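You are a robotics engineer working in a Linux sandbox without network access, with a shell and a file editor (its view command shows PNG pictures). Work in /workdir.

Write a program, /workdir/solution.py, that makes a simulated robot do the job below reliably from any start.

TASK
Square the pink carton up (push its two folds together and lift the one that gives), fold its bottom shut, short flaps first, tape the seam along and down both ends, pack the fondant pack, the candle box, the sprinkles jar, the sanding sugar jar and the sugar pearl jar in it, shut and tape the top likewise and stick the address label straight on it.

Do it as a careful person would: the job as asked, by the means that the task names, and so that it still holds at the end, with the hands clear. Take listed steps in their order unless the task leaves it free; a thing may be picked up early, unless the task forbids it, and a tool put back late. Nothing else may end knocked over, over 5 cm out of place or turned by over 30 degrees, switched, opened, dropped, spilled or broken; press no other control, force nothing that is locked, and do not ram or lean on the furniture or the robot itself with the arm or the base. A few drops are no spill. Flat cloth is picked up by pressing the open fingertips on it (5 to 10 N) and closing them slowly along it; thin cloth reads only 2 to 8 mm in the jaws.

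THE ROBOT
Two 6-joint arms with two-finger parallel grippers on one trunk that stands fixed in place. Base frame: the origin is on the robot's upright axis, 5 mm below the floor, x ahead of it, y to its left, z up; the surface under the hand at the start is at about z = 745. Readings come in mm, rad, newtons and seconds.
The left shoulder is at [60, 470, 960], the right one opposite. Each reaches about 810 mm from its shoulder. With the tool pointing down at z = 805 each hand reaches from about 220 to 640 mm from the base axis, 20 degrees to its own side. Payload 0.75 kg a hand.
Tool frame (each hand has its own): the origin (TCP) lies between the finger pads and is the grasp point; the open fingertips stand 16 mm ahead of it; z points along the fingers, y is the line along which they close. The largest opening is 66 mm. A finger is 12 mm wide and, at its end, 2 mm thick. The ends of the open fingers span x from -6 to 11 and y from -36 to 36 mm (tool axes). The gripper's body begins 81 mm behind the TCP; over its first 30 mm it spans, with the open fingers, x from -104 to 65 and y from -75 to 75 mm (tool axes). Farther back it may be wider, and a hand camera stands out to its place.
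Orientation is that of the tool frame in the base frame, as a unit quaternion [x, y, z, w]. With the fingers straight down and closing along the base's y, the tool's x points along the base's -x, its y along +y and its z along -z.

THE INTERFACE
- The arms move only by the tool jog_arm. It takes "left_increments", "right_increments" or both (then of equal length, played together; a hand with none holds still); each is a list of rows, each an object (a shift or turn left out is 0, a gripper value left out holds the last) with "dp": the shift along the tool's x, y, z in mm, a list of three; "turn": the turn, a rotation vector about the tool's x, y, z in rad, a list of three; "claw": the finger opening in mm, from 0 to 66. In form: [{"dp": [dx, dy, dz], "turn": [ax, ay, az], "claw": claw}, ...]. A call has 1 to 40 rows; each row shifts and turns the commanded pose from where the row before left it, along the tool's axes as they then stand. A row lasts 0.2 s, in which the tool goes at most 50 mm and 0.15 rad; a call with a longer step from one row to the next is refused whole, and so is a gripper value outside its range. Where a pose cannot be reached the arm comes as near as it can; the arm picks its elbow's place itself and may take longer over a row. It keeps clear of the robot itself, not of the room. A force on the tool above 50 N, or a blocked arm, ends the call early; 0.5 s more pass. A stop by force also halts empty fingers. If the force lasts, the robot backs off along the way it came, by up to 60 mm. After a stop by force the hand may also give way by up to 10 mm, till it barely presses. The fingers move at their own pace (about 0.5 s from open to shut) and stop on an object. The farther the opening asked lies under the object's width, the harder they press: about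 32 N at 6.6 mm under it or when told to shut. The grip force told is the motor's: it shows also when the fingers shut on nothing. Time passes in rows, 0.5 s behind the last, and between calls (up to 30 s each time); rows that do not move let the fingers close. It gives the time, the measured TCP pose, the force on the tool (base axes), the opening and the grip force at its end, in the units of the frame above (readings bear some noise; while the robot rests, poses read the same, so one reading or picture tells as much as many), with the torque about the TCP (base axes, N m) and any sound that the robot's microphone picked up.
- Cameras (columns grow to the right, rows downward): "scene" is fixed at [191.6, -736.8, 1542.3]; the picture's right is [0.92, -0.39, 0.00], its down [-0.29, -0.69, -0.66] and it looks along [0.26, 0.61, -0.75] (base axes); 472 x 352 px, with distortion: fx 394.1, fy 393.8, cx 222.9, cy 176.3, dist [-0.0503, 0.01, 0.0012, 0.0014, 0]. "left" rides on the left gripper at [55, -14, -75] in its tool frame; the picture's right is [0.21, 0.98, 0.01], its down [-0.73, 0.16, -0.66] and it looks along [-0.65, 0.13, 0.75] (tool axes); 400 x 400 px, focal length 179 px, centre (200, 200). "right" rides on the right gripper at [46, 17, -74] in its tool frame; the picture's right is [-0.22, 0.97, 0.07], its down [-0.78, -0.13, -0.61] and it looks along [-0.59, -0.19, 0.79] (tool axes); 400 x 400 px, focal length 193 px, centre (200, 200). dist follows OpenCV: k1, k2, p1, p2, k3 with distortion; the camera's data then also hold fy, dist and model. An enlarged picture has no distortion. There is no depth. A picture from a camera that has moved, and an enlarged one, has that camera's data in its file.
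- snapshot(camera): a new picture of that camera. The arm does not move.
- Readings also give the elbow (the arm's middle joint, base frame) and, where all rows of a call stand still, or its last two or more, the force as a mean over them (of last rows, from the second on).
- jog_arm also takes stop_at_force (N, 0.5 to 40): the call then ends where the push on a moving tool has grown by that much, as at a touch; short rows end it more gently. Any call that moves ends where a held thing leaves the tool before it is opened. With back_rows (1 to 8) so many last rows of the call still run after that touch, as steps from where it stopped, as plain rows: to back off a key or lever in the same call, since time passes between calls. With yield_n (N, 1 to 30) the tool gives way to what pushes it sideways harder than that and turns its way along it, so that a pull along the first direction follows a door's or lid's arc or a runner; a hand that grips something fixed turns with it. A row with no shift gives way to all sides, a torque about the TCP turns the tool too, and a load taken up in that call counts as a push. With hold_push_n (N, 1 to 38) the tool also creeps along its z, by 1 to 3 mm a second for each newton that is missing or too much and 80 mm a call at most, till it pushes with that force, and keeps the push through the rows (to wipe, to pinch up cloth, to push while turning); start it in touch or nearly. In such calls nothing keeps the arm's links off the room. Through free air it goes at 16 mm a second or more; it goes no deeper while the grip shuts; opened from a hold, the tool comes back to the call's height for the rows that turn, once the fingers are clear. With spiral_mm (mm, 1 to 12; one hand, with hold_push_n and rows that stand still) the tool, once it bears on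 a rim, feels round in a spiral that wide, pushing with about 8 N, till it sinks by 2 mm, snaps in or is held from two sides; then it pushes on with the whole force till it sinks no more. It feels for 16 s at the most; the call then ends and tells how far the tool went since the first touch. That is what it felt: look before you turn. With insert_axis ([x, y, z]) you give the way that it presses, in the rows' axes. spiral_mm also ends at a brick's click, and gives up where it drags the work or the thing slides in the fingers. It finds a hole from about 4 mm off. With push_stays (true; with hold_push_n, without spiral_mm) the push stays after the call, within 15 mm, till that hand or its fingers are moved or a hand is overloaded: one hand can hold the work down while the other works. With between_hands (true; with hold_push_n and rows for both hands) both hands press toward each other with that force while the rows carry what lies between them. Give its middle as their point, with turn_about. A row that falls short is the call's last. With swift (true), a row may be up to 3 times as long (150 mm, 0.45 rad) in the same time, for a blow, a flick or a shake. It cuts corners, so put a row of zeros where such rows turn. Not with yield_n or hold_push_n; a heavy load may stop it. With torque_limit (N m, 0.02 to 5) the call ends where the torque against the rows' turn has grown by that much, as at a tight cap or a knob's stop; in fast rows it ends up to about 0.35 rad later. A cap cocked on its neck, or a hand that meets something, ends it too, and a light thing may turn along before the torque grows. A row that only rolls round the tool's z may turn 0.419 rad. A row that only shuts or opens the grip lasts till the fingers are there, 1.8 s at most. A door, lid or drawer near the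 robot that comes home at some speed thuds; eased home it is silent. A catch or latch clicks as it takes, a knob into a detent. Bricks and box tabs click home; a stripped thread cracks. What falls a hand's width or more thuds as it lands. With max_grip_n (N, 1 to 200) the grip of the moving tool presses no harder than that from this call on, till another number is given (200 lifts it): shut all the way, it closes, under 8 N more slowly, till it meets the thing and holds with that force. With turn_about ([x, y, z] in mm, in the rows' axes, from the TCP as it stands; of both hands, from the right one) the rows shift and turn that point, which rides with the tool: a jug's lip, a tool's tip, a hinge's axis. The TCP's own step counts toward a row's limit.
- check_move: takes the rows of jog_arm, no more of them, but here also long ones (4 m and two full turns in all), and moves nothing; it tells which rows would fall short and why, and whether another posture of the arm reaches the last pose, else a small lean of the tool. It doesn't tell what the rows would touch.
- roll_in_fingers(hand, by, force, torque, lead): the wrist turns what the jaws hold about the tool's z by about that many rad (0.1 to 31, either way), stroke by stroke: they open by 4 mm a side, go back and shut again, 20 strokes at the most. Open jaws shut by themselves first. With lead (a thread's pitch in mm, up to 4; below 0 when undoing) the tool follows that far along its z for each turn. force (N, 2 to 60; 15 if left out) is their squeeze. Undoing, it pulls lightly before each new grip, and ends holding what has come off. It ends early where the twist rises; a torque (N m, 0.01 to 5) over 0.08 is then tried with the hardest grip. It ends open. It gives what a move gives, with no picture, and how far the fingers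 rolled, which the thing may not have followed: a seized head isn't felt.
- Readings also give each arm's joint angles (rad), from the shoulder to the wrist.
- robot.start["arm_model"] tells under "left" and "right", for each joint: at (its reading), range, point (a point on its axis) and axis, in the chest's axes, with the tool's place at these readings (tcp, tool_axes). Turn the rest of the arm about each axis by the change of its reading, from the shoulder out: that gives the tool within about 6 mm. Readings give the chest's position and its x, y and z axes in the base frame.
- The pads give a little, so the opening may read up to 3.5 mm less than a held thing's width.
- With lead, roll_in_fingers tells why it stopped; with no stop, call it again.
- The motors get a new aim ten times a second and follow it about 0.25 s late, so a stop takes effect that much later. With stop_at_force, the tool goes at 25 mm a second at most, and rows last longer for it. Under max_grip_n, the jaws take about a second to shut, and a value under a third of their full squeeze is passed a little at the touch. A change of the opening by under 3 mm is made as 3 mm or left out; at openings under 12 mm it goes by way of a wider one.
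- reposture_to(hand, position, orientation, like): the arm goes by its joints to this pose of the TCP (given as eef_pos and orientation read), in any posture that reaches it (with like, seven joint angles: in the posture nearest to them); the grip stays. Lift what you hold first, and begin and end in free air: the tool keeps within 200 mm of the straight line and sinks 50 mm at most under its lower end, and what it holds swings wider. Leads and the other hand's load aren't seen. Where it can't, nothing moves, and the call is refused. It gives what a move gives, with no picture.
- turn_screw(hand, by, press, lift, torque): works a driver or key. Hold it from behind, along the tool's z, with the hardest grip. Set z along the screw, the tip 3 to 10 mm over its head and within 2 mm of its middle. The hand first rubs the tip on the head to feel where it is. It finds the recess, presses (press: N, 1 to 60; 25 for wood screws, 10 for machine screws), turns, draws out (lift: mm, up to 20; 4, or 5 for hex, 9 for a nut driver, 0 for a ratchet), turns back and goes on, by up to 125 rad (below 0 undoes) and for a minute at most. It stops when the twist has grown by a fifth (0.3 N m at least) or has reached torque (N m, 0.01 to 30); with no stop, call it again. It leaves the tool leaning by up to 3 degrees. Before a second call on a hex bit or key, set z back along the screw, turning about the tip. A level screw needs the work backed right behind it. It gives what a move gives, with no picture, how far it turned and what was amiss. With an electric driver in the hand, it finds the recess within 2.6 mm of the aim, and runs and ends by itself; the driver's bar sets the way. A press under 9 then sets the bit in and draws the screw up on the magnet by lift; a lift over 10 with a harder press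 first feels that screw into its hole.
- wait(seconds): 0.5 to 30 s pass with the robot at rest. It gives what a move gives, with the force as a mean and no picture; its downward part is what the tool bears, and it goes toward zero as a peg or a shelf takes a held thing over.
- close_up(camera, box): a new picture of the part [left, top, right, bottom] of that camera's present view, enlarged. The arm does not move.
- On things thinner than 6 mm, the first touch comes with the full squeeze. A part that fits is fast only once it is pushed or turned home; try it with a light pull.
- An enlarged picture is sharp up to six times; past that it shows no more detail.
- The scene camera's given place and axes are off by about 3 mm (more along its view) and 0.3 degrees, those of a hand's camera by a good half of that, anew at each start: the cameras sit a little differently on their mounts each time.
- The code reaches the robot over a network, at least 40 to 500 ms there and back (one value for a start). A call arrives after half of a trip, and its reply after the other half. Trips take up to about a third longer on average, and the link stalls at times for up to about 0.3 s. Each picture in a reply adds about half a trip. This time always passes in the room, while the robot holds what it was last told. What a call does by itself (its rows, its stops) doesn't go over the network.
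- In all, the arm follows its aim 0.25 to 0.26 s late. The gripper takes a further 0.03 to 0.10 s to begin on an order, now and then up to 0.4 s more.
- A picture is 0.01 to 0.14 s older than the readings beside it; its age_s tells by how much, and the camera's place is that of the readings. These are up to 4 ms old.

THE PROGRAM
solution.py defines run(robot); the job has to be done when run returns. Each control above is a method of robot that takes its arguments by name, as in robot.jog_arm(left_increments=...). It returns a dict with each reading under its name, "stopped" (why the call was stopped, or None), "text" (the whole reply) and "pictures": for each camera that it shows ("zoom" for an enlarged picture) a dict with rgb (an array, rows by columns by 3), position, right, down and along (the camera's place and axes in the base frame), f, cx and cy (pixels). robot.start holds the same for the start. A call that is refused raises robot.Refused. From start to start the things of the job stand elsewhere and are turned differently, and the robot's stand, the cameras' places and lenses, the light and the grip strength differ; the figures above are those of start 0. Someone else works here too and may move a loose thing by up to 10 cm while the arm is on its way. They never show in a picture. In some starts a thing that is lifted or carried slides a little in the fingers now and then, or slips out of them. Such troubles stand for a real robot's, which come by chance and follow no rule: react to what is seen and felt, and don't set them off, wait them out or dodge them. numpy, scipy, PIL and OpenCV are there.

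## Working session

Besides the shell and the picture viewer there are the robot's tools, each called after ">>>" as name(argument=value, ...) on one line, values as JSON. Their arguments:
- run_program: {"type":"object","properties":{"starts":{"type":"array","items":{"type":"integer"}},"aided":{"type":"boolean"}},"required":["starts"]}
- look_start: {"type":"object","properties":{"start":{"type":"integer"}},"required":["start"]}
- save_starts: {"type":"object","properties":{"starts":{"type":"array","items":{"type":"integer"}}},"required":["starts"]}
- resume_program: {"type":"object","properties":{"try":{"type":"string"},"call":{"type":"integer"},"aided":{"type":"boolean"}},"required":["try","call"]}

Start 0 reads:
time: 0.0
left_eef_pos: [329.7, 127.4, 1023.2]
left_orientation: [0.002, 1.0, 0.01, -0.007]
left_wrist_force: [-0.2, -0.7, -0.3]
left_moment: [0.01, -0.01, 0.0]
left_gripper_width: 66.0
left_grip_force: 0.0
left_joint angles: [0.904, 0.281, 0.0, 1.318, 0.0, 1.566, 0.901]
left_elbow: [146.9, 358.9, 1232.2]
right_eef_pos: [309.4, -169.9, 1055.3]
right_orientation: [-0.003, 1.0, -0.007, -0.008]
right_wrist_force: [-0.1, 0.3, -0.1]
right_moment: [-0.03, 0.0, -0.01]
right_gripper_width: 66.0
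right_grip_force: 0.1
right_joint angles: [0.876, 0.119, 0.0, 1.438, 0.003, 1.606, 0.871]
right_elbow: [120.9, -396.7, 1250.9]
chest position: [0.0, 0.2, 960.1]
chest axes: [[1.0, -0.0002, 0.0], [0.0002, 1.0, 0.0], [0.0, 0.0, 1.0]]
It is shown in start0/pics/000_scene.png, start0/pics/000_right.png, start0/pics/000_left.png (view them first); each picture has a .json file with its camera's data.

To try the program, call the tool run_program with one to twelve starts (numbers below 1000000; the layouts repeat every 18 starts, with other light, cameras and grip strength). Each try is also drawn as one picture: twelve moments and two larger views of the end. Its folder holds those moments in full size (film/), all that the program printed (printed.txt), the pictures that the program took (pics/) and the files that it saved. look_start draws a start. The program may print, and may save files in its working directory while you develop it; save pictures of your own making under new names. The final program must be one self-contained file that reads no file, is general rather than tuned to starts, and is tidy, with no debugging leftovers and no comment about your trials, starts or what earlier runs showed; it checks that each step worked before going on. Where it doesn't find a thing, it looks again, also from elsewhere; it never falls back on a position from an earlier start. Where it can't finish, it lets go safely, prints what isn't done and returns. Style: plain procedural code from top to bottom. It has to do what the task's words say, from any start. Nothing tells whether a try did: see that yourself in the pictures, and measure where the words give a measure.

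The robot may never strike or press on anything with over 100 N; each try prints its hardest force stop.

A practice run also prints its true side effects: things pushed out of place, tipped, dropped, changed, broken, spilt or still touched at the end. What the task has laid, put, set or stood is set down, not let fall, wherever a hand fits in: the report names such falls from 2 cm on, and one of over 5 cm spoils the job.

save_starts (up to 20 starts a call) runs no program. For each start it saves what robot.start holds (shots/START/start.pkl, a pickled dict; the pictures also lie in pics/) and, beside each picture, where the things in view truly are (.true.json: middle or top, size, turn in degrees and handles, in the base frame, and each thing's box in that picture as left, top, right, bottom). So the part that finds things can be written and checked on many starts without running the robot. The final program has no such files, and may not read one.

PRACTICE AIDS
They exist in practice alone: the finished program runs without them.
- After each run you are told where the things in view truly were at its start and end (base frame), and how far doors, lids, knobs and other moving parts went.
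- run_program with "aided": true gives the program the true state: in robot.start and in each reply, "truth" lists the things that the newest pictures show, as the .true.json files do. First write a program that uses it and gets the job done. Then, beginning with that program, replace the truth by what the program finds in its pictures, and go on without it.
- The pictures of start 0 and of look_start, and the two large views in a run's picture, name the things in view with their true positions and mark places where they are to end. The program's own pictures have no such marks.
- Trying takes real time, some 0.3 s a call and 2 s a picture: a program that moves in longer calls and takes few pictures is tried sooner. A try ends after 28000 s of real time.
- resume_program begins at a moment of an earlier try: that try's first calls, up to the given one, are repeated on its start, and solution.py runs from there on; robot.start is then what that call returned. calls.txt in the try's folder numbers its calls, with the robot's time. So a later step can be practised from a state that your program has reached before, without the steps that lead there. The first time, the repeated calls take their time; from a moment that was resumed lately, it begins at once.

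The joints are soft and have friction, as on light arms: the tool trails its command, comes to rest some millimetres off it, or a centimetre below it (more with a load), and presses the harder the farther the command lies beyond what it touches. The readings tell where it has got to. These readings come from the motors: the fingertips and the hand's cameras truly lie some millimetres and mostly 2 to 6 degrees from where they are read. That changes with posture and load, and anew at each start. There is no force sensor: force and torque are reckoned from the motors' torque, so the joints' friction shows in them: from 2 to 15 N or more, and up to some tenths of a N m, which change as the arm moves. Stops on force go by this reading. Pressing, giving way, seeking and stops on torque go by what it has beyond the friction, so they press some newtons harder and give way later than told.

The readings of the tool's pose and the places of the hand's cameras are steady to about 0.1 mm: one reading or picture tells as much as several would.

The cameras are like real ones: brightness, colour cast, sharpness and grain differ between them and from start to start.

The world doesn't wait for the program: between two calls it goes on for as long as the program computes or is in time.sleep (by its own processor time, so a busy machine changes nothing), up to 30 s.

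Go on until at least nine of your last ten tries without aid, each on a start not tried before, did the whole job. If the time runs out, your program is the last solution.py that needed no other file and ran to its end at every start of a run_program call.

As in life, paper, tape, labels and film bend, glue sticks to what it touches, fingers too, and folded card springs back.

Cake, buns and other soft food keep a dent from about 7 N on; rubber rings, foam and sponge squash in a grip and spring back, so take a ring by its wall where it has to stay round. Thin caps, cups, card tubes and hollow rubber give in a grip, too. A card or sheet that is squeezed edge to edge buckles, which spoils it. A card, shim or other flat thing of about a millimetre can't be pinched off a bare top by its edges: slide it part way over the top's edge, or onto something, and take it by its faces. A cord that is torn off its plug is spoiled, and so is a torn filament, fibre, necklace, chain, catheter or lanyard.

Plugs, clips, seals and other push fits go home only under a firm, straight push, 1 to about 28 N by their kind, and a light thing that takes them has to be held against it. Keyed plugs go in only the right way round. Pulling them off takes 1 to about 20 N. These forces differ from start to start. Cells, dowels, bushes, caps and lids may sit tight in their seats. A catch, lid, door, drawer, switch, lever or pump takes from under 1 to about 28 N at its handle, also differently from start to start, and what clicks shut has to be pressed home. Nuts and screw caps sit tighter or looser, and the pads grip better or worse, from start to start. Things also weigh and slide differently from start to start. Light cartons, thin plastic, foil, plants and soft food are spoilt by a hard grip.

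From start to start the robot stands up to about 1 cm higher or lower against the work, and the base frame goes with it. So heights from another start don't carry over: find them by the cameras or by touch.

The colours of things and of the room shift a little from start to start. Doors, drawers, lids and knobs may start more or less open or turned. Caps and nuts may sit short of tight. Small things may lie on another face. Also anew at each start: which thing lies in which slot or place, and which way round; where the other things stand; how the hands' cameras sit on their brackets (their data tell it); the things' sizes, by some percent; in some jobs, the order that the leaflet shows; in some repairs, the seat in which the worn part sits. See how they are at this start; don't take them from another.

```bash
cd /workdir; ls -laR . | head -50; cat start0/pics/*.json; nproc; free -g
```

```text
.:
total 16
drwxr-xr-x  4 agent agent 4096 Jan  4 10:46 .
drwxr-xr-x 22 root  root  4096 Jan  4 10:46 ..
drwxr-xr-x  2 agent agent 4096 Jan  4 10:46 pics
drwxr-xr-x  3 agent agent 4096 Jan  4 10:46 start0

./pics:
total 8
drwxr-xr-x 2 agent agent 4096 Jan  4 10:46 .
drwxr-xr-x 4 agent agent 4096 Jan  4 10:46 ..

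./start0:
total 12
drwxr-xr-x 3 agent agent 4096 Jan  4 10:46 .
drwxr-xr-x 4 agent agent 4096 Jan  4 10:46 ..
drwxr-xr-x 2 agent agent 4096 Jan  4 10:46 pics

./start0/pics:
total 764
drwxr-xr-x 2 agent agent   4096 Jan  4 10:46 .
drwxr-xr-x 3 agent agent   4096 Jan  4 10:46 ..
-rw-r--r-- 1 agent agent    196 Jan  1  1970 000_left.json
-rw-r--r-- 1 agent agent 265312 Jan  1  1970 000_left.png
-rw-r--r-- 1 agent agent    198 Jan  1  1970 000_right.json
-rw-r--r-- 1 agent agent 202454 Jan  1  1970 000_right.png
-rw-r--r-- 1 agent agent    271 Jan  1  1970 000_scene.json
-rw-r--r-- 1 agent agent 287996 Jan  1  1970 000_scene.png
{"position": [275.3, 113.3, 1098.7], "right": [-0.2016, 0.9795, 0.0084], "down": [0.7443, 0.1476, 0.6514], "along": [0.6367, 0.1376, -0.7588], "f": 178.8, "cx": 200.0, "cy": 200.0, "age_s": 0.045}{"position": [264.1, -151.3, 1129.7], "right": [0.2159, 0.9723, -0.0896], "down": [0.7895, -0.1198, 0.6019], "along": [0.5745, -0.2007, -0.7935], "f": 192.6, "cx": 200.0, "cy": 200.0, "age_s": 0.03}{"position": [191.6, -736.8, 1542.3], "right": [0.92, -0.3918, 0.0], "down": [-0.2928, -0.6875, -0.6645], "along": [0.2604, 0.6114, -0.7473], "f": 394.1, "cx": 222.9, "cy": 176.3, "fy": 393.8, "dist": [-0.0503, 0.01, 0.0012, 0.0014, 0], "model": "radial", "age_s": 0.052}2
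               total        used        free      shared  buff/cache   available
Mem:               3           0           3           0           0           3
Swap:              0           0           0
```

View /workdir/start0/pics/000_scene.png

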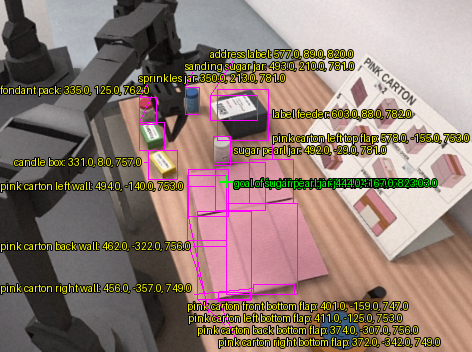

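View /workdir/start0/pics/000_right.png

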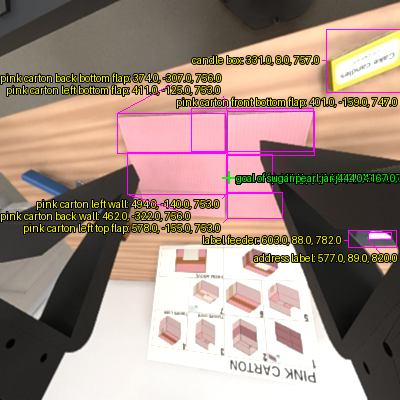

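View /workdir/start0/pics/000_left.png

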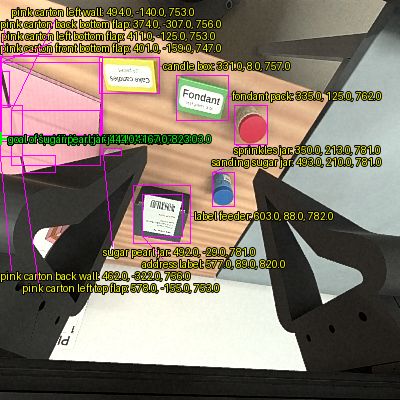

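>>> save_starts(starts=[0,1,2,3,4,5,6,7,8,9,10,11,12,13,14,15,16,17])

```text
shots/0: start.pkl, pics/000_scene.true.json, pics/000_right.true.json, pics/000_left.true.json
shots/1: start.pkl, pics/000_scene.true.json, pics/000_right.true.json, pics/000_left.true.json
shots/2: start.pkl, pics/000_scene.true.json, pics/000_right.true.json, pics/000_left.true.json
shots/3: start.pkl, pics/000_scene.true.json, pics/000_right.true.json, pics/000_left.true.json
shots/4: start.pkl, pics/000_scene.true.json, pics/000_right.true.json, pics/000_left.true.json
shots/5: start.pkl, pics/000_scene.true.json, pics/000_right.true.json, pics/000_left.true.json
shots/6: start.pkl, pics/000_scene.true.json, pics/000_right.true.json, pics/000_left.true.json
shots/7: start.pkl, pics/000_scene.true.json, pics/000_right.true.json, pics/000_left.true.json
shots/8: start.pkl, pics/000_scene.true.json, pics/000_right.true.json, pics/000_left.true.json
shots/9: start.pkl, pics/000_scene.true.json, pics/000_right.true.json, pics/000_left.true.json
shots/10: start.pkl, pics/000_scene.true.json, pics/000_right.true.json, pics/000_left.true.json
shots/11: start.pkl, pics/000_scene.true.json, pics/000_right.true.json, pics/000_left.true.json
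shots/12: start.pkl, pics/000_scene.true.json, pics/000_right.true.json, pics/000_left.true.json
shots/13: start.pkl, pics/000_scene.true.json, pics/000_right.true.json, pics/000_left.true.json
shots/14: start.pkl, pics/000_scene.true.json, pics/000_right.true.json, pics/000_left.true.json
shots/15: start.pkl, pics/000_scene.true.json, pics/000_right.true.json, pics/000_left.true.json
shots/16: start.pkl, pics/000_scene.true.json, pics/000_right.true.json, pics/000_left.true.json
shots/17: start.pkl, pics/000_scene.true.json, pics/000_right.true.json, pics/000_left.true.json
```

```bash
cd /workdir; ls -R shots | head -30; cat shots/0/pics/*scene*.true.json; python3 -V; pip list 2>/dev/null
```

```text
shots:
0
1
10
11
12
13
14
15
16
17
2
3
4
5
6
7
8
9

shots/0:
pics
start.pkl

shots/0/pics:
000_left.json
000_left.png
000_left.true.json
000_right.json
000_right.png
{"time_s": 0.0, "things": [{"name": "fondant pack", "centre": [335.0, 125.0, 762.0], "size": [78.0, 47.0, 34.0], "yaw": 91.0, "tilt": 0, "foot_top_z": [745.0, 778.0], "box": [139, 122, 164, 150]}, {"name": "pink carton inside", "top": [444.0, -167.0, 823.0], "size": [208.0, 138.0], "yaw": -100.0}, {"name": "candle box", "centre": [331.0, 8.0, 757.0], "size": [81.0, 42.0, 24.0], "yaw": -79.0, "tilt": 0, "foot_top_z": [745.0, 769.0], "box": [148, 150, 177, 179]}, {"name": "sprinkles jar", "centre": [350.0, 213.0, 781.0], "size": [43.0, 43.0, 72.0], "yaw": 161.0, "tilt": 0, "foot_top_z": [745.0, 817.0], "box": [139, 97, 156, 124]}, {"name": "sanding sugar jar", "centre": [493.0, 210.0, 781.0], "size": [43.0, 43.0, 72.0], "yaw": -149.0, "tilt": 0, "foot_top_z": [745.0, 817.0], "box": [185, 87, 199, 114]}, {"name": "sugar pearl jar", "centre": [492.0, -29.0, 781.0], "size": [43.0, 43.0, 72.0], "yaw": 38.0, "tilt":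 0, "foot_top_z": [745.0, 817.0], "box": [213, 136, 230, 165]}, {"name": "address label", "centre": [577.0, 89.0, 820.0], "size": [76.0, 114.0, 0.0], "yaw": -91.0, "tilt": 0, "foot_top_z": [819.0, 821.0], "box": [210, 95, 257, 120]}, {"name": "pink carton front bottom flap", "centre": [401.0, -159.0, 747.0], "handles": [[377.0, -119.0, 747.0]], "moves": "turns", "axis": [0.17, 0.98, 0.0], "pivot": [438.0, -166.0, 747.0], "now": 0.0, "shut_open": [90.0, 0.0], "box": [187, 175, 226, 240]}, {"name": "pink carton left bottom flap", "centre": [411.0, -125.0, 753.0], "handles": [[377.0, -144.0, 754.0]], "moves": "turns", "axis": [-0.17, -0.98, 0.03], "pivot": [448.0, -132.0, 753.0], "now": 0.0, "shut_open": [90.0, 0.0], "box": [188, 169, 228, 216]}, {"name": "pink carton back bottom flap", "centre": [374.0, -307.0, 756.0], "handles": [[339.0, -337.0, 756.0]], "moves": "turns", "axis": [-0.17, -0.98, 0.0], "pivot": [412.0, -313.0, 756.0], "now": 0.0, "shut_open": [90.0, 0.0], "box": [197, 211, 251, 299]}, {"name": "pink carton right bottom flap", "centre": [372.0, -342.0, 749.0], "handles": [[347.0, -313.0, 748.0]], "moves": "turns", "axis": [0.17, 0.98, -0.03], "pivot": [410.0, -349.0, 749.0], "now": -0.0, "shut_open": [90.0, 0.0], "box": [218, 292, 250, 300]}, {"name": "pink carton left wall", "centre": [494.0, -140.0, 753.0], "moves": "turns", "axis": [-0.98, 0.17, 0.0], "pivot": [481.0, -214.0, 754.0], "now": 2.0, "shut_open": [90.0, 0.0], "box": [215, 162, 265, 210]}, {"name": "pink carton back wall", "centre": [462.0, -322.0, 756.0], "moves": "turns", "axis": [-0.98, 0.17, 0.0], "pivot": [443.0, -431.0, 754.0], "now": 178.0, "shut_open": [90.0, 0.0], "box": [226, 203, 297, 294]}, {"name": "label feeder", "centre": [603.0, 88.0, 782.0], "size": [120.0, 118.0, 75.0], "yaw":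 -91.0, "tilt": 0, "foot_top_z": [745.0, 820.0], "box": [217, 89, 268, 140]}, {"name": "pink carton right wall", "centre": [456.0, -357.0, 749.0], "moves": "turns", "axis": [-0.98, 0.17, 0.0], "pivot": [469.0, -283.0, 748.0], "now": 2.0, "shut_open": [90.0, 0.0], "box": [253, 284, 294, 294]}, {"name": "pink carton left top flap", "centre": [578.0, -155.0, 753.0], "handles": [[607.0, -160.0, 753.0]], "moves": "turns", "axis": [0.17, 0.98, -0.03], "pivot": [540.0, -148.0, 753.0], "now": 0.0, "shut_open": [90.0, 0.0], "box": [249, 159, 293, 203]}]}Python 3.13.15
```

```bash
cd /workdir; python3 -c "
import pickle,json,numpy as np
s=pickle.load(open('shots/0/start.pkl','rb'))
for k,v in s.items():
    if k=='pictures':
        for c,p in v.items(): print(c,{a:(b.shape if hasattr(b,'shape') else b) for a,b in p.items()})
    else: print(k,':',v)
import cv2,scipy; print(cv2.__version__, scipy.__version__, np.__version__)
for st in range(18):
  d={}
  for c in ['scene','left','right']:
    for t in json.load(open(f'shots/{st}/pics/000_{c}.true.json'))['things']:
        t.pop('box',None); d[t['name']]=t
  if st<2:
    for k,t in d.items(): print(t)
  print(st, len(d))
"; python3 -c "import matplotlib; print('mpl')"; python3 -c "import mujoco"; which gcc g++ cc
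```

```text
stopped : None
text : time: 0.0
left_eef_pos: [329.7, 127.4, 1023.2]
left_orientation: [0.002, 1.0, 0.01, -0.007]
left_wrist_force: [-0.2, -0.7, -0.3]
left_moment: [0.01, -0.01, 0.0]
left_gripper_width: 66.0
left_grip_force: 0.0
left_joint angles: [0.904, 0.281, 0.0, 1.318, 0.0, 1.566, 0.901]
left_elbow: [146.9, 358.9, 1232.2]
right_eef_pos: [309.4, -169.9, 1055.3]
right_orientation: [-0.003, 1.0, -0.007, -0.008]
right_wrist_force: [-0.1, 0.3, -0.1]
right_moment: [-0.03, 0.0, -0.01]
right_gripper_width: 66.0
right_grip_force: 0.1
right_joint angles: [0.876, 0.119, 0.0, 1.438, 0.003, 1.606, 0.871]
right_elbow: [120.9, -396.7, 1250.9]
chest position: [0.0, 0.2, 960.1]
chest axes: [[1.0, -0.0002, 0.0], [0.0002, 1.0, 0.0], [0.0, 0.0, 1.0]]
time : 0.0
left_eef_pos : [329.7, 127.4, 1023.2]
left_orientation : [0.002, 1.0, 0.01, -0.007]
left_wrist_force : [-0.2, -0.7, -0.3]
left_moment : [0.01, -0.01, 0.0]
left_gripper_width : 66.0
left_grip_force : 0.0
left_joint angles : [0.904, 0.281, 0.0, 1.318, 0.0, 1.566, 0.901]
left_elbow : [146.9, 358.9, 1232.2]
right_eef_pos : [309.4, -169.9, 1055.3]
right_orientation : [-0.003, 1.0, -0.007, -0.008]
right_wrist_force : [-0.1, 0.3, -0.1]
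right_moment : [-0.03, 0.0, -0.01]
right_gripper_width : 66.0
right_grip_force : 0.1
right_joint angles : [0.876, 0.119, 0.0, 1.438, 0.003, 1.606, 0.871]
right_elbow : [120.9, -396.7, 1250.9]
chest position : [0.0, 0.2, 960.1]
chest axes : [[1.0, -0.0002, 0.0], [0.0002, 1.0, 0.0], [0.0, 0.0, 1.0]]
scene {'position': (3,), 'right': (3,), 'down': (3,), 'along': (3,), 'f': 394.1, 'cx': 222.9, 'cy': 176.3, 'fy': 393.8, 'dist': (5,), 'model': 'radial', 'age_s': 0.052, 'rgb': (352, 472, 3)}
right {'position': (3,), 'right': (3,), 'down': (3,), 'along': (3,), 'f': 192.6, 'cx': 200.0, 'cy': 200.0, 'age_s': 0.03, 'rgb': (400, 400, 3)}
left {'position': (3,), 'right': (3,), 'down': (3,), 'along': (3,), 'f': 178.8, 'cx': 200.0, 'cy': 200.0, 'age_s': 0.045, 'rgb': (400, 400, 3)}
arm_model : {'left': {'at': [0.90408, 0.28187, 0.0, 1.31842, -0.00052, 1.56504, 0.90007], 'range': [[-3.05433, 3.05433], [-1.81514, 1.22173], [0.0, 0.0], [0.03491, 3.10669], [-3.05433, 3.05433], [-1.8326, 2.19911], [-3.05433, 3.05433]], 'point': [[60.0, 470.0, -48.1], [60.0, 470.0, 0.0], [60.0, 470.0, 0.0], [147.0, 359.5, 271.6], [270.6, 202.4, 265.7], [332.4, 123.8, 262.8], [330.9, 125.8, 158.1]], 'axis': [[0.0, 0.0, -1.0], [0.7858, 0.6184, 0.0], [0.0, 0.0, 0.0], [0.7858, 0.6184, 0.0], [-0.6182, 0.7855, 0.0293], [0.7858, 0.6184, 0.0005], [0.0142, -0.0188, 0.9997]], 'slides': [False, False, False, False, False, False, False], 'tcp': [329.7, 127.6, 63.1], 'tool_axes': [[-0.9999, 0.0031, 0.0135], [0.0033, 0.9998, 0.0187], [-0.0134, 0.0188, -0.9997]]}, 'right': {'at': [0.87581, 0.11868, 0.0, 1.43867, 0.00297, 1.60623, 0.8704], 'range': [[-3.05433, 3.05433], [-1.81514, 1.22173], [0.0, 0.0], [0.03491, 3.10669], [-3.05433, 3.05433], [-1.8326, 2.19911], [-3.05433, 3.05433]], 'point': [[60.0, -470.0, -48.0], [60.0,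 -470.0, 0.0], [60.0, -470.0, 0.0], [120.6, -397.3, 290.8], [248.7, -243.7, 293.5], [312.7, -166.9, 294.9], [311.0, -168.5, 190.2]], 'axis': [[0.0, 0.0, 1.0], [-0.7681, 0.6403, 0.0], [0.0, 0.0, 0.0], [-0.7681, 0.6403, 0.0], [0.6403, 0.768, 0.0135], [-0.7681, 0.6403, 0.003], [-0.0163, -0.0149, -0.9998]], 'slides': [False, False, False, False, False, False, False], 'tcp': [309.5, -169.9, 95.2], 'tool_axes': [[-0.9999, -0.0046, 0.0156], [-0.0048, 0.9999, -0.0148], [-0.0155, -0.0149, -0.9998]]}}
4.12.0 1.16.1 2.3.5
{'name': 'fondant pack', 'centre': [335.0, 125.0, 762.0], 'size': [78.0, 47.0, 34.0], 'yaw': 91.0, 'tilt': 0, 'foot_top_z': [745.0, 778.0]}
{'name': 'pink carton inside', 'top': [444.0, -167.0, 823.0], 'size': [208.0, 138.0], 'yaw': -100.0}
{'name': 'candle box', 'centre': [331.0, 8.0, 757.0], 'size': [81.0, 42.0, 24.0], 'yaw': -79.0, 'tilt': 0, 'foot_top_z': [745.0, 769.0]}
{'name': 'sprinkles jar', 'centre': [350.0, 213.0, 781.0], 'size': [43.0, 43.0, 72.0], 'yaw': 161.0, 'tilt': 0, 'foot_top_z': [745.0, 817.0]}
{'name': 'sanding sugar jar', 'centre': [493.0, 210.0, 781.0], 'size': [43.0, 43.0, 72.0], 'yaw': -149.0, 'tilt': 0, 'foot_top_z': [745.0, 817.0]}
{'name': 'sugar pearl jar', 'centre': [492.0, -29.0, 781.0], 'size': [43.0, 43.0, 72.0], 'yaw': 38.0, 'tilt': 0, 'foot_top_z': [745.0, 817.0]}
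{'name': 'address label', 'centre': [577.0, 89.0, 820.0], 'size': [76.0, 114.0, 0.0], 'yaw': -91.0, 'tilt': 0, 'foot_top_z': [819.0, 821.0]}
{'name': 'pink carton front bottom flap', 'centre': [401.0, -159.0, 747.0], 'handles': [[377.0, -119.0, 747.0]], 'moves': 'turns', 'axis': [0.17, 0.98, 0.0], 'pivot': [438.0, -166.0, 747.0], 'now': 0.0, 'shut_open': [90.0, 0.0]}
{'name': 'pink carton left bottom flap', 'centre': [411.0, -125.0, 753.0], 'handles': [[377.0, -144.0, 754.0]], 'moves': 'turns', 'axis': [-0.17, -0.98, 0.03], 'pivot': [448.0, -132.0, 753.0], 'now': 0.0, 'shut_open': [90.0, 0.0]}
{'name': 'pink carton back bottom flap', 'centre': [374.0, -307.0, 756.0], 'handles': [[339.0, -337.0, 756.0]], 'moves': 'turns', 'axis': [-0.17, -0.98, 0.0], 'pivot': [412.0, -313.0, 756.0], 'now': 0.0, 'shut_open': [90.0, 0.0]}
{'name': 'pink carton right bottom flap', 'centre': [372.0, -342.0, 749.0], 'handles': [[347.0, -313.0, 748.0]], 'moves': 'turns', 'axis': [0.17, 0.98, -0.03], 'pivot': [410.0, -349.0, 749.0], 'now': -0.0, 'shut_open': [90.0, 0.0]}
{'name': 'pink carton left wall', 'centre': [494.0, -140.0, 753.0], 'moves': 'turns', 'axis': [-0.98, 0.17, 0.0], 'pivot': [481.0, -214.0, 754.0], 'now': 2.0, 'shut_open': [90.0, 0.0]}
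{'name': 'pink carton back wall', 'centre': [462.0, -322.0, 756.0], 'moves': 'turns', 'axis': [-0.98, 0.17, 0.0], 'pivot': [443.0, -431.0, 754.0], 'now': 178.0, 'shut_open': [90.0, 0.0]}
{'name': 'label feeder', 'centre': [603.0, 88.0, 782.0], 'size': [120.0, 118.0, 75.0], 'yaw': -91.0, 'tilt': 0, 'foot_top_z': [745.0, 820.0]}
{'name': 'pink carton right wall', 'centre': [456.0, -357.0, 749.0], 'moves': 'turns', 'axis': [-0.98, 0.17, 0.0], 'pivot': [469.0, -283.0, 748.0], 'now': 2.0, 'shut_open': [90.0, 0.0]}
{'name': 'pink carton left top flap', 'centre': [578.0, -155.0, 753.0], 'handles': [[607.0, -160.0, 753.0]], 'moves': 'turns', 'axis': [0.17, 0.98, -0.03], 'pivot': [540.0, -148.0, 753.0], 'now': 0.0, 'shut_open': [90.0, 0.0]}
0 16
{'name': 'pink carton', 'centre': [431.0, -185.0, 736.0], 'size': [220.0, 101.0, 4.0], 'yaw': -88.0, 'tilt': 0, 'foot_top_z': [734.0, 737.0]}
{'name': 'fondant pack', 'centre': [353.0, 140.0, 750.0], 'size': [77.0, 46.0, 33.0], 'yaw': -71.0, 'tilt': 0, 'foot_top_z': [734.0, 767.0]}
{'name': 'pink carton inside', 'top': [387.0, -186.0, 812.0], 'size': [208.0, 138.0], 'yaw': -88.0}
{'name': 'candle box', 'centre': [511.0, 8.0, 747.0], 'size': [83.0, 44.0, 26.0], 'yaw': 154.0, 'tilt': 0, 'foot_top_z': [734.0, 760.0]}
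{'name': 'sprinkles jar', 'centre': [305.0, -38.0, 768.0], 'size': [45.0, 45.0, 68.0], 'yaw': 50.0, 'tilt': 0, 'foot_top_z': [734.0, 802.0]}
{'name': 'sanding sugar jar', 'centre': [304.0, 281.0, 768.0], 'size': [45.0, 45.0, 68.0], 'yaw': -28.0, 'tilt': 0, 'foot_top_z': [734.0, 802.0]}
{'name': 'sugar pearl jar', 'centre': [390.0, 57.0, 768.0], 'size': [45.0, 45.0, 68.0], 'yaw': 79.0, 'tilt': 0, 'foot_top_z': [734.0, 802.0]}
{'name': 'address label', 'centre': [454.0, 171.0, 809.0], 'size': [76.0, 114.0, 0.0], 'yaw': -67.0, 'tilt': 0, 'foot_top_z': [808.0, 810.0]}
{'name': 'label feeder', 'centre': [478.0, 181.0, 771.0], 'size': [120.0, 118.0, 75.0], 'yaw': -67.0, 'tilt': 0, 'foot_top_z': [734.0, 809.0]}
{'name': 'pink carton left bottom flap', 'centre': [345.0, -153.0, 742.0], 'handles': [[316.0, -178.0, 743.0]], 'moves': 'turns', 'axis': [0.04, -1.0, 0.03], 'pivot': [383.0, -151.0, 742.0], 'now': 0.0, 'shut_open': [90.0, 0.0]}
{'name': 'pink carton front bottom flap', 'centre': [343.0, -188.0, 736.0], 'handles': [[311.0, -154.0, 736.0]], 'moves': 'turns', 'axis': [-0.04, 1.0, 0.0], 'pivot': [381.0, -187.0, 736.0], 'now': 0.0, 'shut_open': [90.0, 0.0]}
{'name': 'pink carton left wall', 'centre': [430.0, -150.0, 742.0], 'moves': 'turns', 'axis': [-1.0, -0.04, 0.0], 'pivot': [433.0, -225.0, 743.0], 'now': 2.0, 'shut_open': [90.0, 0.0]}
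{'name': 'pink carton back bottom flap', 'centre': [348.0, -338.0, 745.0], 'handles': [[320.0, -375.0, 745.0]], 'moves': 'turns', 'axis': [0.04, -1.0, 0.0], 'pivot': [386.0, -336.0, 745.0], 'now': 0.0, 'shut_open': [90.0, 0.0]}
{'name': 'pink carton left top flap', 'centre': [515.0, -146.0, 742.0], 'handles': [[545.0, -145.0, 742.0]], 'moves': 'turns', 'axis': [-0.04, 1.0, -0.03], 'pivot': [477.0, -148.0, 742.0], 'now': 0.0, 'shut_open': [90.0, 0.0]}
{'name': 'pink carton back wall', 'centre': [437.0, -335.0, 745.0], 'moves': 'turns', 'axis': [-1.0, -0.04, 0.0], 'pivot': [441.0, -444.0, 743.0], 'now': 178.0, 'shut_open': [90.0, 0.0]}
{'name': 'pink carton front top flap', 'centre': [520.0, -181.0, 736.0], 'handles': [[550.0, -180.0, 736.0]], 'moves': 'turns', 'axis': [0.04, -1.0, 0.0], 'pivot': [482.0, -183.0, 736.0], 'now': 0.0, 'shut_open': [90.0, 0.0]}
1 16
2 16
3 16
4 16
5 16
6 16
7 16
8 16
9 16
10 16
11 16
12 16
13 16
14 16
15 16
16 16
17 16Traceback (most recent call last):
  File "<string>", line 1, in <module>
    import matplotlib; print('mpl')
    ^^^^^^^^^^^^^^^^^
ModuleNotFoundError: No module named 'matplotlib'
which: no gcc in (/usr/local/sbin:/usr/local/bin:/usr/sbin:/usr/bin:/sbin:/bin)
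which: no g++ in (/usr/local/sbin:/usr/local/bin:/usr/sbin:/usr/bin:/sbin:/bin)
which: no cc in (/usr/local/sbin:/usr/local/bin:/usr/sbin:/usr/bin:/sbin:/bin)
```

```bash
cd /workdir; mkdir -p tmp; python3 -c "
from PIL import Image
for k in range(2):
  W=Image.new('RGB',(472*3,352*3))
  for i in range(9):
    W.paste(Image.open(f'shots/{k*9+i}/pics/000_scene.png'),(472*(i%3),352*(i//3)))
  W.save(f'tmp/m{k}.png')
"
```

```text
(no output)
```

View /workdir/tmp/m0.png

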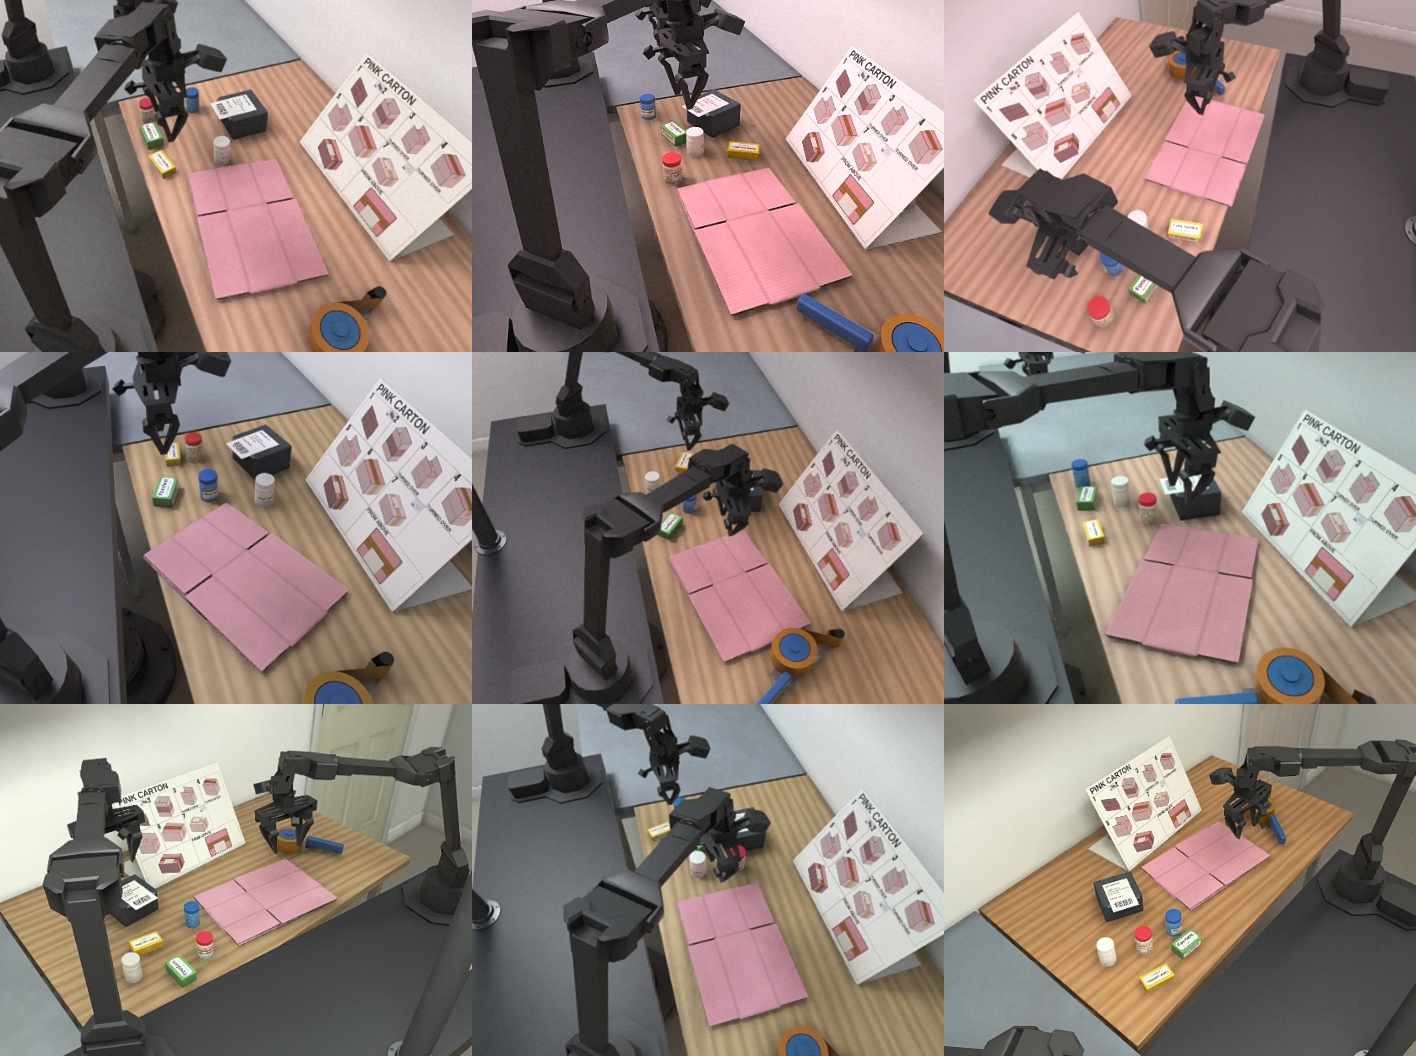

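View /workdir/tmp/m1.png

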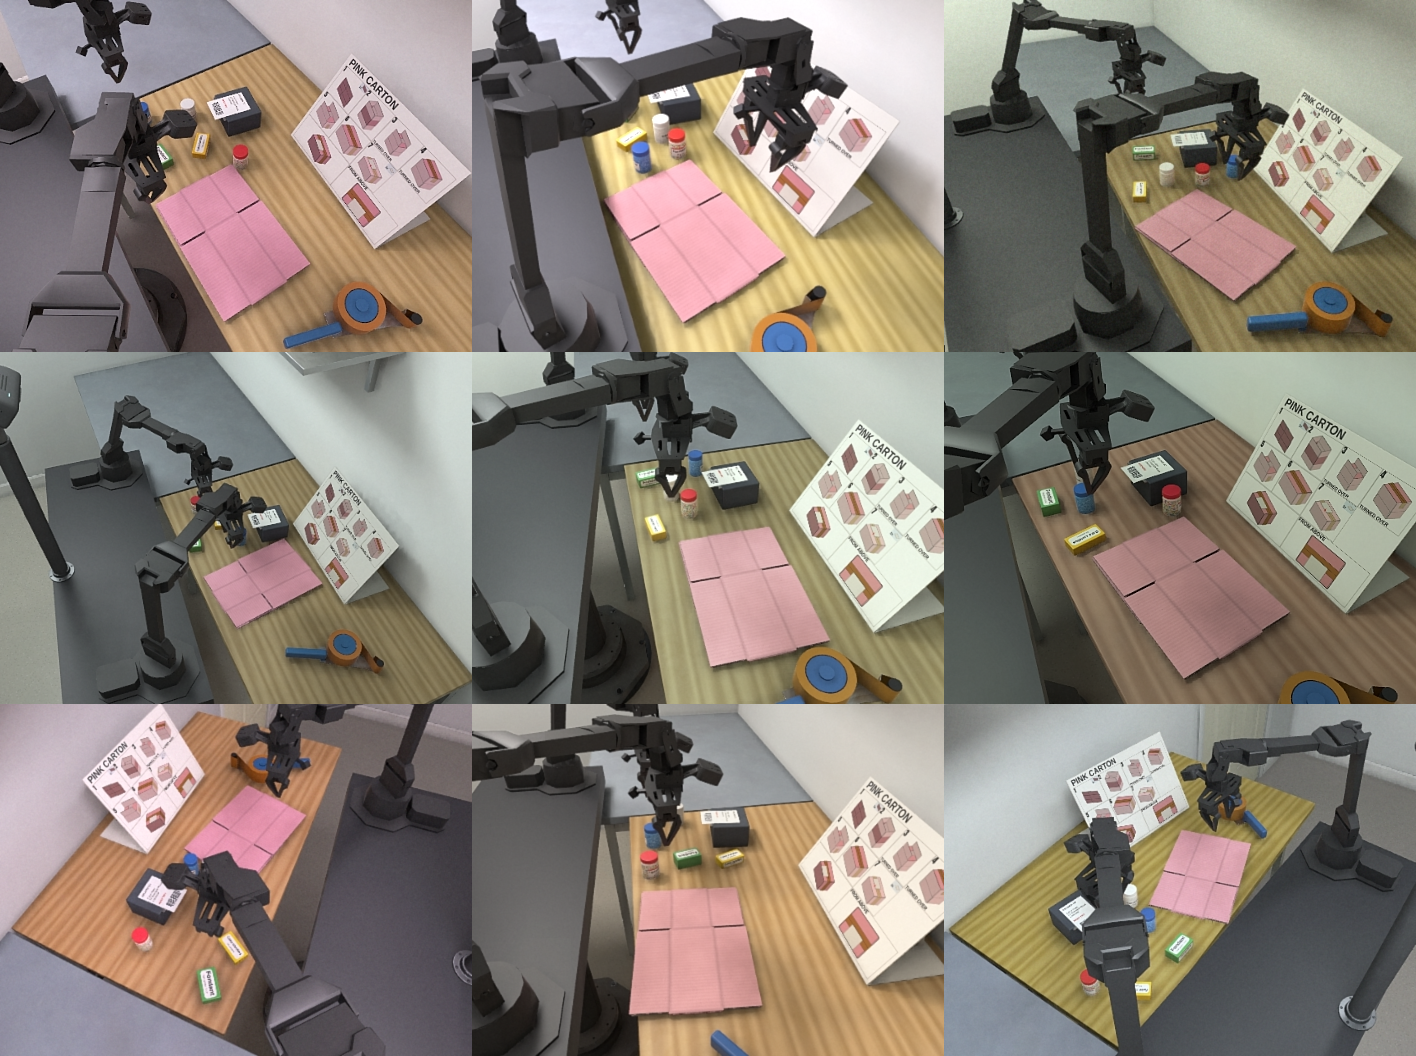

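```bash
cd /workdir; python3 -c "
import pickle,json,numpy as np
for st in range(18):
  d={}
  for c in ['scene','left','right']:
    for t in json.load(open(f'shots/{st}/pics/000_{c}.true.json'))['things']:
        t.pop('box',None); d[t['name']]=t
  print(st,[ (k,t) for k,t in d.items() if not any(w in k for w in ['flap','wall','jar','pack','box','label','inside'])])
  print('   ',d['pink carton inside'], d['label feeder']['centre'], d['label feeder']['yaw'])
"
cat > solution.py <<'E'
import numpy as np, json
def run(robot):
    print(robot.start['text'])
    print(json.dumps(robot.start.get('truth')))
    r=robot.close_up(camera='scene', box=[310,80,472,260])
    print(r['text']); print(json.dumps(r.get('truth')))
    print({k:(v.shape if hasattr(v,'shape') else v) for k,v in r['pictures']['zoom'].items()})
    r=robot.close_up(camera='scene', box=[295,260,460,350])
    print(r['text']); print(json.dumps(r.get('truth')))
    r=robot.close_up(camera='scene', box=[180,110,300,210])
    r=robot.close_up(camera='scene', box=[180,180,360,310])
    r=robot.jog_arm(left_increments=[{'dp':[0,0,-10]}])
    print(r['text'], r.keys(), r['pictures'].keys())
    r=robot.check_move(left_increments=[{'dp':[0,0,-10]},{'dp':[0,0,-1000]}])
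    print(r['text'], r.keys())
    r=robot.wait(seconds=0.5)
    print(r['text'], r.keys())
E
```

```text
0 []
    {'name': 'pink carton inside', 'top': [444.0, -167.0, 823.0], 'size': [208.0, 138.0], 'yaw': -100.0} [603.0, 88.0, 782.0] -91.0
1 [('pink carton', {'name': 'pink carton', 'centre': [431.0, -185.0, 736.0], 'size': [220.0, 101.0, 4.0], 'yaw': -88.0, 'tilt': 0, 'foot_top_z': [734.0, 737.0]})]
    {'name': 'pink carton inside', 'top': [387.0, -186.0, 812.0], 'size': [208.0, 138.0], 'yaw': -88.0} [478.0, 181.0, 771.0] -67.0
2 [('pink carton', {'name': 'pink carton', 'centre': [354.0, -135.0, 741.0], 'size': [220.0, 101.0, 4.0], 'yaw': -96.0, 'tilt': 0, 'foot_top_z': [740.0, 743.0]})]
    {'name': 'pink carton inside', 'top': [309.0, -130.0, 818.0], 'size': [208.0, 138.0], 'yaw': -96.0} [598.0, 152.0, 777.0] -107.0
3 [('pink carton', {'name': 'pink carton', 'centre': [387.0, -174.0, 737.0], 'size': [220.0, 101.0, 4.0], 'yaw': -60.0, 'tilt': 0, 'foot_top_z': [736.0, 739.0]})]
    {'name': 'pink carton inside', 'top': [348.0, -196.0, 814.0], 'size': [208.0, 138.0], 'yaw': -60.0} [562.0, 119.0, 773.0] -71.0
4 [('pink carton', {'name': 'pink carton', 'centre': [414.0, -182.0, 746.0], 'size': [220.0, 101.0, 4.0], 'yaw': -79.0, 'tilt': 0, 'foot_top_z': [744.0, 747.0]})]
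    {'name': 'pink carton inside', 'top': [370.0, -191.0, 822.0], 'size': [208.0, 138.0], 'yaw': -79.0} [551.0, 83.0, 781.0] -105.0
5 []Traceback (most recent call last):
  File "<string>", line 9, in <module>
    print('   ',d['pink carton inside'], d['label feeder']['centre'], d['label feeder']['yaw'])
                                         ~^^^^^^^^^^^^^^^^
KeyError: 'label feeder'
```

>>> run_program(starts=[11], aided=true)

```text
start 11: the program ran to its end; ended at 3 s after 7 calls; force stops 0; side effects: none; picture: runs/002_start11/film.png
truly, at the start (base frame, mm): pink carton middle [394.0, -224.0, 737.0], turned -74.0 degrees; fondant pack middle [418.0, 166.0, 751.0], turned -23.0 degrees; pink carton inside top [351.0, -236.0, 813.0], turned -74.0 degrees; candle box middle [319.0, -23.0, 747.0], turned -115.0 degrees; sprinkles jar middle [515.0, -62.0, 767.0], turned 27.0 degrees; sanding sugar jar middle [628.0, -68.0, 767.0], turned 148.0 degrees; sugar pearl jar middle [419.0, -7.0, 767.0], turned 147.0 degrees; address label middle [549.0, 87.0, 810.0], turned -110.0 degrees; pink carton back wall middle [435.0, -368.0, 746.0], turned to 178.0 degrees (shut 90.0, open 0.0); pink carton back bottom flap middle [350.0, -393.0, 746.0], turned to 0.0 degrees (shut 90.0, open 0.0); pink carton right wall middle [445.0, -402.0, 739.0], turned to 2.0 degrees (shut 90.0, open 0.0); pink carton right bottom flap middle [363.0, -425.0, 739.0], turned to -0.0 degrees (shut 90.0, open 0.0); pink carton back top flap middle [521.0, -344.0, 746.0], turned to 0.0 degrees (shut 90.0, open 0.0); pink carton front bottom flap middle [308.0, -249.0, 737.0], turned to 0.0 degrees (shut 90.0, open 0.0); pink carton left wall middle [384.0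, -190.0, 743.0], turned to 2.0 degrees (shut 90.0, open 0.0); label feeder middle [574.0, 78.0, 772.0], turned -110.0 degrees
truly, at the end (base frame, mm): pink carton middle [394.0, -224.0, 737.0], turned -74.0 degrees; fondant pack middle [418.0, 166.0, 751.0], turned -23.0 degrees; pink carton inside top [351.0, -236.0, 813.0], turned -74.0 degrees; candle box middle [319.0, -23.0, 747.0], turned -115.0 degrees; sprinkles jar middle [515.0, -62.0, 767.0], turned 27.0 degrees; sanding sugar jar middle [628.0, -68.0, 767.0], turned 148.0 degrees; sugar pearl jar middle [419.0, -7.0, 767.0], turned 147.0 degrees; address label middle [549.0, 87.0, 810.0], turned -110.0 degrees; pink carton back wall middle [435.0, -368.0, 746.0], turned to 178.0 degrees (shut 90.0, open 0.0); pink carton back bottom flap middle [350.0, -393.0, 746.0], turned to 0.0 degrees (shut 90.0, open 0.0); pink carton right wall middle [445.0, -402.0, 739.0], turned to 2.0 degrees (shut 90.0, open 0.0); pink carton right bottom flap middle [363.0, -425.0, 739.0], turned to -0.0 degrees (shut 90.0, open 0.0); pink carton back top flap middle [521.0, -344.0, 746.0], turned to 0.0 degrees (shut 90.0, open 0.0); pink carton right top flap middle [526.0, -379.0, 739.0], turned to -0.0 degrees (shut 90.0, open 0.0); pink carton front bottom flap middle [308.0, -249.0, 737.0], turned to 0.0 degrees (shut 90.0, open 0.0); pink carton left wall middle [384.0, -190.0, 743.0], turned to 2.0 degrees (shut 90.0, open 0.0)
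truly, parts that move: pink carton back wall turns from 90 (shut) to 0 (open) degrees: 178 at the start, 178 to 178 on the way, 178 at the end; pink carton back bottom flap turns from 90 (shut) to 0 (open) degrees: 0 at the start, 0 to 0 on the way, 0 at the end; pink carton right wall turns from 90 (shut) to 0 (open) degrees: 2 at the start, 2 to 2 on the way, 2 at the end; pink carton right bottom flap turns from 90 (shut) to 0 (open) degrees: -0 at the start, -0 to -0 on the way, -0 at the end; pink carton back top flap turns from 90 (shut) to 0 (open) degrees: 0 at the start, 0 to 0 on the way, 0 at the end; pink carton front bottom flap turns from 90 (shut) to 0 (open) degrees: 0 at the start, 0 to 0 on the way, 0 at the end; pink carton left wall turns from 90 (shut) to 0 (open) degrees: 2 at the start, 2 to 2 on the way, 2 at the end; pink carton right top flap turns from 90 (shut) to 0 (open) degrees: -0 at the start, -0 to -0 on the way, -0 at the end
left_joint angles: [0.948, 0.485, 0.0, 1.059, -0.002, 1.627, 0.942]
left_elbow: [173.0, 313.9, 1198.0]
right_eef_pos: [418.0, -366.6, 1016.9]
right_orientation: [0.0, 1.0, -0.003, -0.009]
right_wrist_force: [4.6, 1.1, 2.5]
right_moment: [-0.07, 0.13, 0.04]
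right_gripper_width: 66.0
right_grip_force: 0.0
right_joint angles: [0.281, 0.065, 0.0, 1.635, -0.002, 1.461, 0.281]
right_elbow: [136.2, -447.9, 1254.9]
left joints allow a turn about the tool's z of: [3.84, -2.094]
chest position: [0.2, 0.1, 960.0]
chest axes: [[1.0, 0.0, 0.0], [0.0, 1.0, 0.0], [0.0, 0.0, 1.0]] dict_keys(['stopped', 'text', 'time', 'left_eef_pos', 'left_orientation', 'left_wrist_force', 'left_moment', 'left_gripper_width', 'left_grip_force', 'left_joint angles', 'left_elbow', 'right_eef_pos', 'right_orientation', 'right_wrist_force', 'right_moment', 'right_gripper_width', 'right_grip_force', 'right_joint angles', 'right_elbow', "left joints allow a turn about the tool's z of", 'chest position', 'chest axes', 'truth', 'pictures']) dict_keys([])
left hand would fall short: row 2 (row 2: joint 5 at its end (1 is at the shoulder); short by 908.0 mm and 0.0 rad; no clear posture reaches the last pose from here) dict_keys(['stopped', 'text', 'left hand would fall short', 'truth', 'pictures'])
time: 3.2
left_eef_pos: [344.3, 75.7, 1005.7]
left_orientation: [0.001, 1.0, 0.014, -0.008]
left_wrist_force: [-3.7, 5.8, -4.8]
left_mean force: [-3.79, 5.12, -4.06]
left_moment: [-0.11, 0.03, -0.01]
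left_gripper_width: 66.0
left_grip_force: 0.2
left_joint angles: [0.948, 0.485, 0.0, 1.059, -0.002, 1.63, 0.942]
left_elbow: [173.0, 313.9, 1198.0]
right_eef_pos: [418.0, -366.6, 1016.9]
right_orientation: [0.0, 1.0, -0.003, -0.009]
right_wrist_force: [4.5, 0.3, 1.9]
right_mean force: [4.7, 1.54, 1.97]
right_moment: [-0.04, 0.15, 0.0]
right_gripper_width: 66.0
right_grip_force: 0.0
right_joint angles: [0.281, 0.065, 0.0, 1.635, -0.002, 1.461, 0.281]
right_elbow: [136.2, -447.9, 1254.9]
chest position: [0.2, 0.1, 960.0]
chest axes: [[1.0, 0.0, 0.0], [0.0, 1.0, 0.0], [0.0, 0.0, 1.0]] dict_keys(['stopped', 'text', 'time', 'left_eef_pos', 'left_orientation', 'left_wrist_force', 'left_mean force', 'left_moment', 'left_gripper_width', 'left_grip_force', 'left_joint angles', 'left_elbow', 'right_eef_pos', 'right_orientation', 'right_wrist_force', 'right_mean force', 'right_moment', 'right_gripper_width', 'right_grip_force', 'right_joint angles', 'right_elbow', 'chest position', 'chest axes', 'truth', 'pictures'])
```

```bash
cd /workdir; ls -R runs | head -60; cat runs/002_start11/calls.txt; python3 -c "
from PIL import Image; import glob
for f in sorted(glob.glob('runs/002_start11/pics/*.png'))+sorted(glob.glob('runs/002_start11/film/*'))[:2]+['runs/002_start11/film.png']: 
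  try: print(f, Image.open(f).size)
  except: pass
"; grep -n "position" runs/002_start11/printed.txt | cut -c1-400; cat runs/002_start11/pics/001*json
```

```text
runs:
002_start11

runs/002_start11:
calls.txt
film
film.png
pics
printed.txt
solution.py

runs/002_start11/film:
00_0s.png
01_0s.png
02_0s.png
03_0s.png
04_0s.png
05_0s.png
06_3s.png
07_3s.png
08_3s.png
09_3s.png
10_3s.png
11_3s.png

runs/002_start11/pics:
000_left.json
000_left.png
000_right.json
000_right.png
000_scene.json
000_scene.png
001_zoom.json
001_zoom.png
002_zoom.json
002_zoom.png
003_zoom.json
003_zoom.png
004_zoom.json
004_zoom.png
1 0.1 s close_up
2 0.3 s close_up
3 0.7 s close_up
4 0.9 s close_up
5 1.9 s jog_arm
6 2.0 s check_move
7 3.2 s wait
runs/002_start11/pics/000_left.png (400, 400)
runs/002_start11/pics/000_right.png (400, 400)
runs/002_start11/pics/000_scene.png (472, 352)
runs/002_start11/pics/001_zoom.png (472, 351)
runs/002_start11/pics/002_zoom.png (472, 351)
runs/002_start11/pics/003_zoom.png (472, 351)
runs/002_start11/pics/004_zoom.png (472, 351)
runs/002_start11/film/00_0s.png (640, 400)
runs/002_start11/film/01_0s.png (640, 400)
runs/002_start11/film.png (1280, 1000)
18:chest position: [0.2, 0.1, 960.0]
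23:{'position': (3,), 'right': (3,), 'down': (3,), 'along': (3,), 'f': 879.5, 'cx': -6.2, 'cy': 193.7, 'age_s': 0.102, 'rgb': (351, 472, 3)}
44:chest position: [0.2, 0.1, 960.0]
45:chest axes: [[1.0, 0.0, 0.0], [0.0, 1.0, 0.0], [0.0, 0.0, 1.0]] dict_keys(['stopped', 'text', 'time', 'left_eef_pos', 'left_orientation', 'left_wrist_force', 'left_moment', 'left_gripper_width', 'left_grip_force', 'left_joint angles', 'left_elbow', 'right_eef_pos', 'right_orientation', 'right_wrist_force', 'right_moment', 'right_gripper_width', 'right_grip_force', 'right_joint angles', 'right_e
66:chest position: [0.2, 0.1, 960.0]
67:chest axes: [[1.0, 0.0, 0.0], [0.0, 1.0, 0.0], [0.0, 0.0, 1.0]] dict_keys(['stopped', 'text', 'time', 'left_eef_pos', 'left_orientation', 'left_wrist_force', 'left_mean force', 'left_moment', 'left_gripper_width', 'left_grip_force', 'left_joint angles', 'left_elbow', 'right_eef_pos', 'right_orientation', 'right_wrist_force', 'right_mean force', 'right_moment', 'right_gripper_width', 'right_grip
{"position": [-86.2, -1061.7, 1593.6], "right": [0.8782, -0.4784, 0.0], "down": [-0.2833, -0.5201, -0.8057], "along": [0.3854, 0.7075, -0.5923], "f": 879.5, "cx": -6.2, "cy": 193.7, "age_s": 0.102}
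```

```bash
cd /workdir; cat > mont.py <<'E'
import sys
from PIL import Image, ImageDraw
# usage: mont.py out cols scale files...
out,cols,sc=sys.argv[1],int(sys.argv[2]),float(sys.argv[3]); fs=sys.argv[4:]
ims=[Image.open(f).convert('RGB') for f in fs]
ims=[i.resize((int(i.width*sc),int(i.height*sc)),Image.LANCZOS) for i in ims]
w=max(i.width for i in ims);h=max(i.height for i in ims)
W=Image.new('RGB',(w*min(cols,len(ims)),h*((len(ims)+cols-1)//cols)))
for k,i in enumerate(ims):
    ImageDraw.Draw(i).text((2,2),fs[k].split('/')[-1][:-4],fill=(0,255,0))
    W.paste(i,(w*(k%cols),h*(k//cols)))
W.save(out)
E
python3 mont.py tmp/a.png 2 1.3 runs/002_start11/pics/00[1-4]*.png
```

```text
(no output)
```

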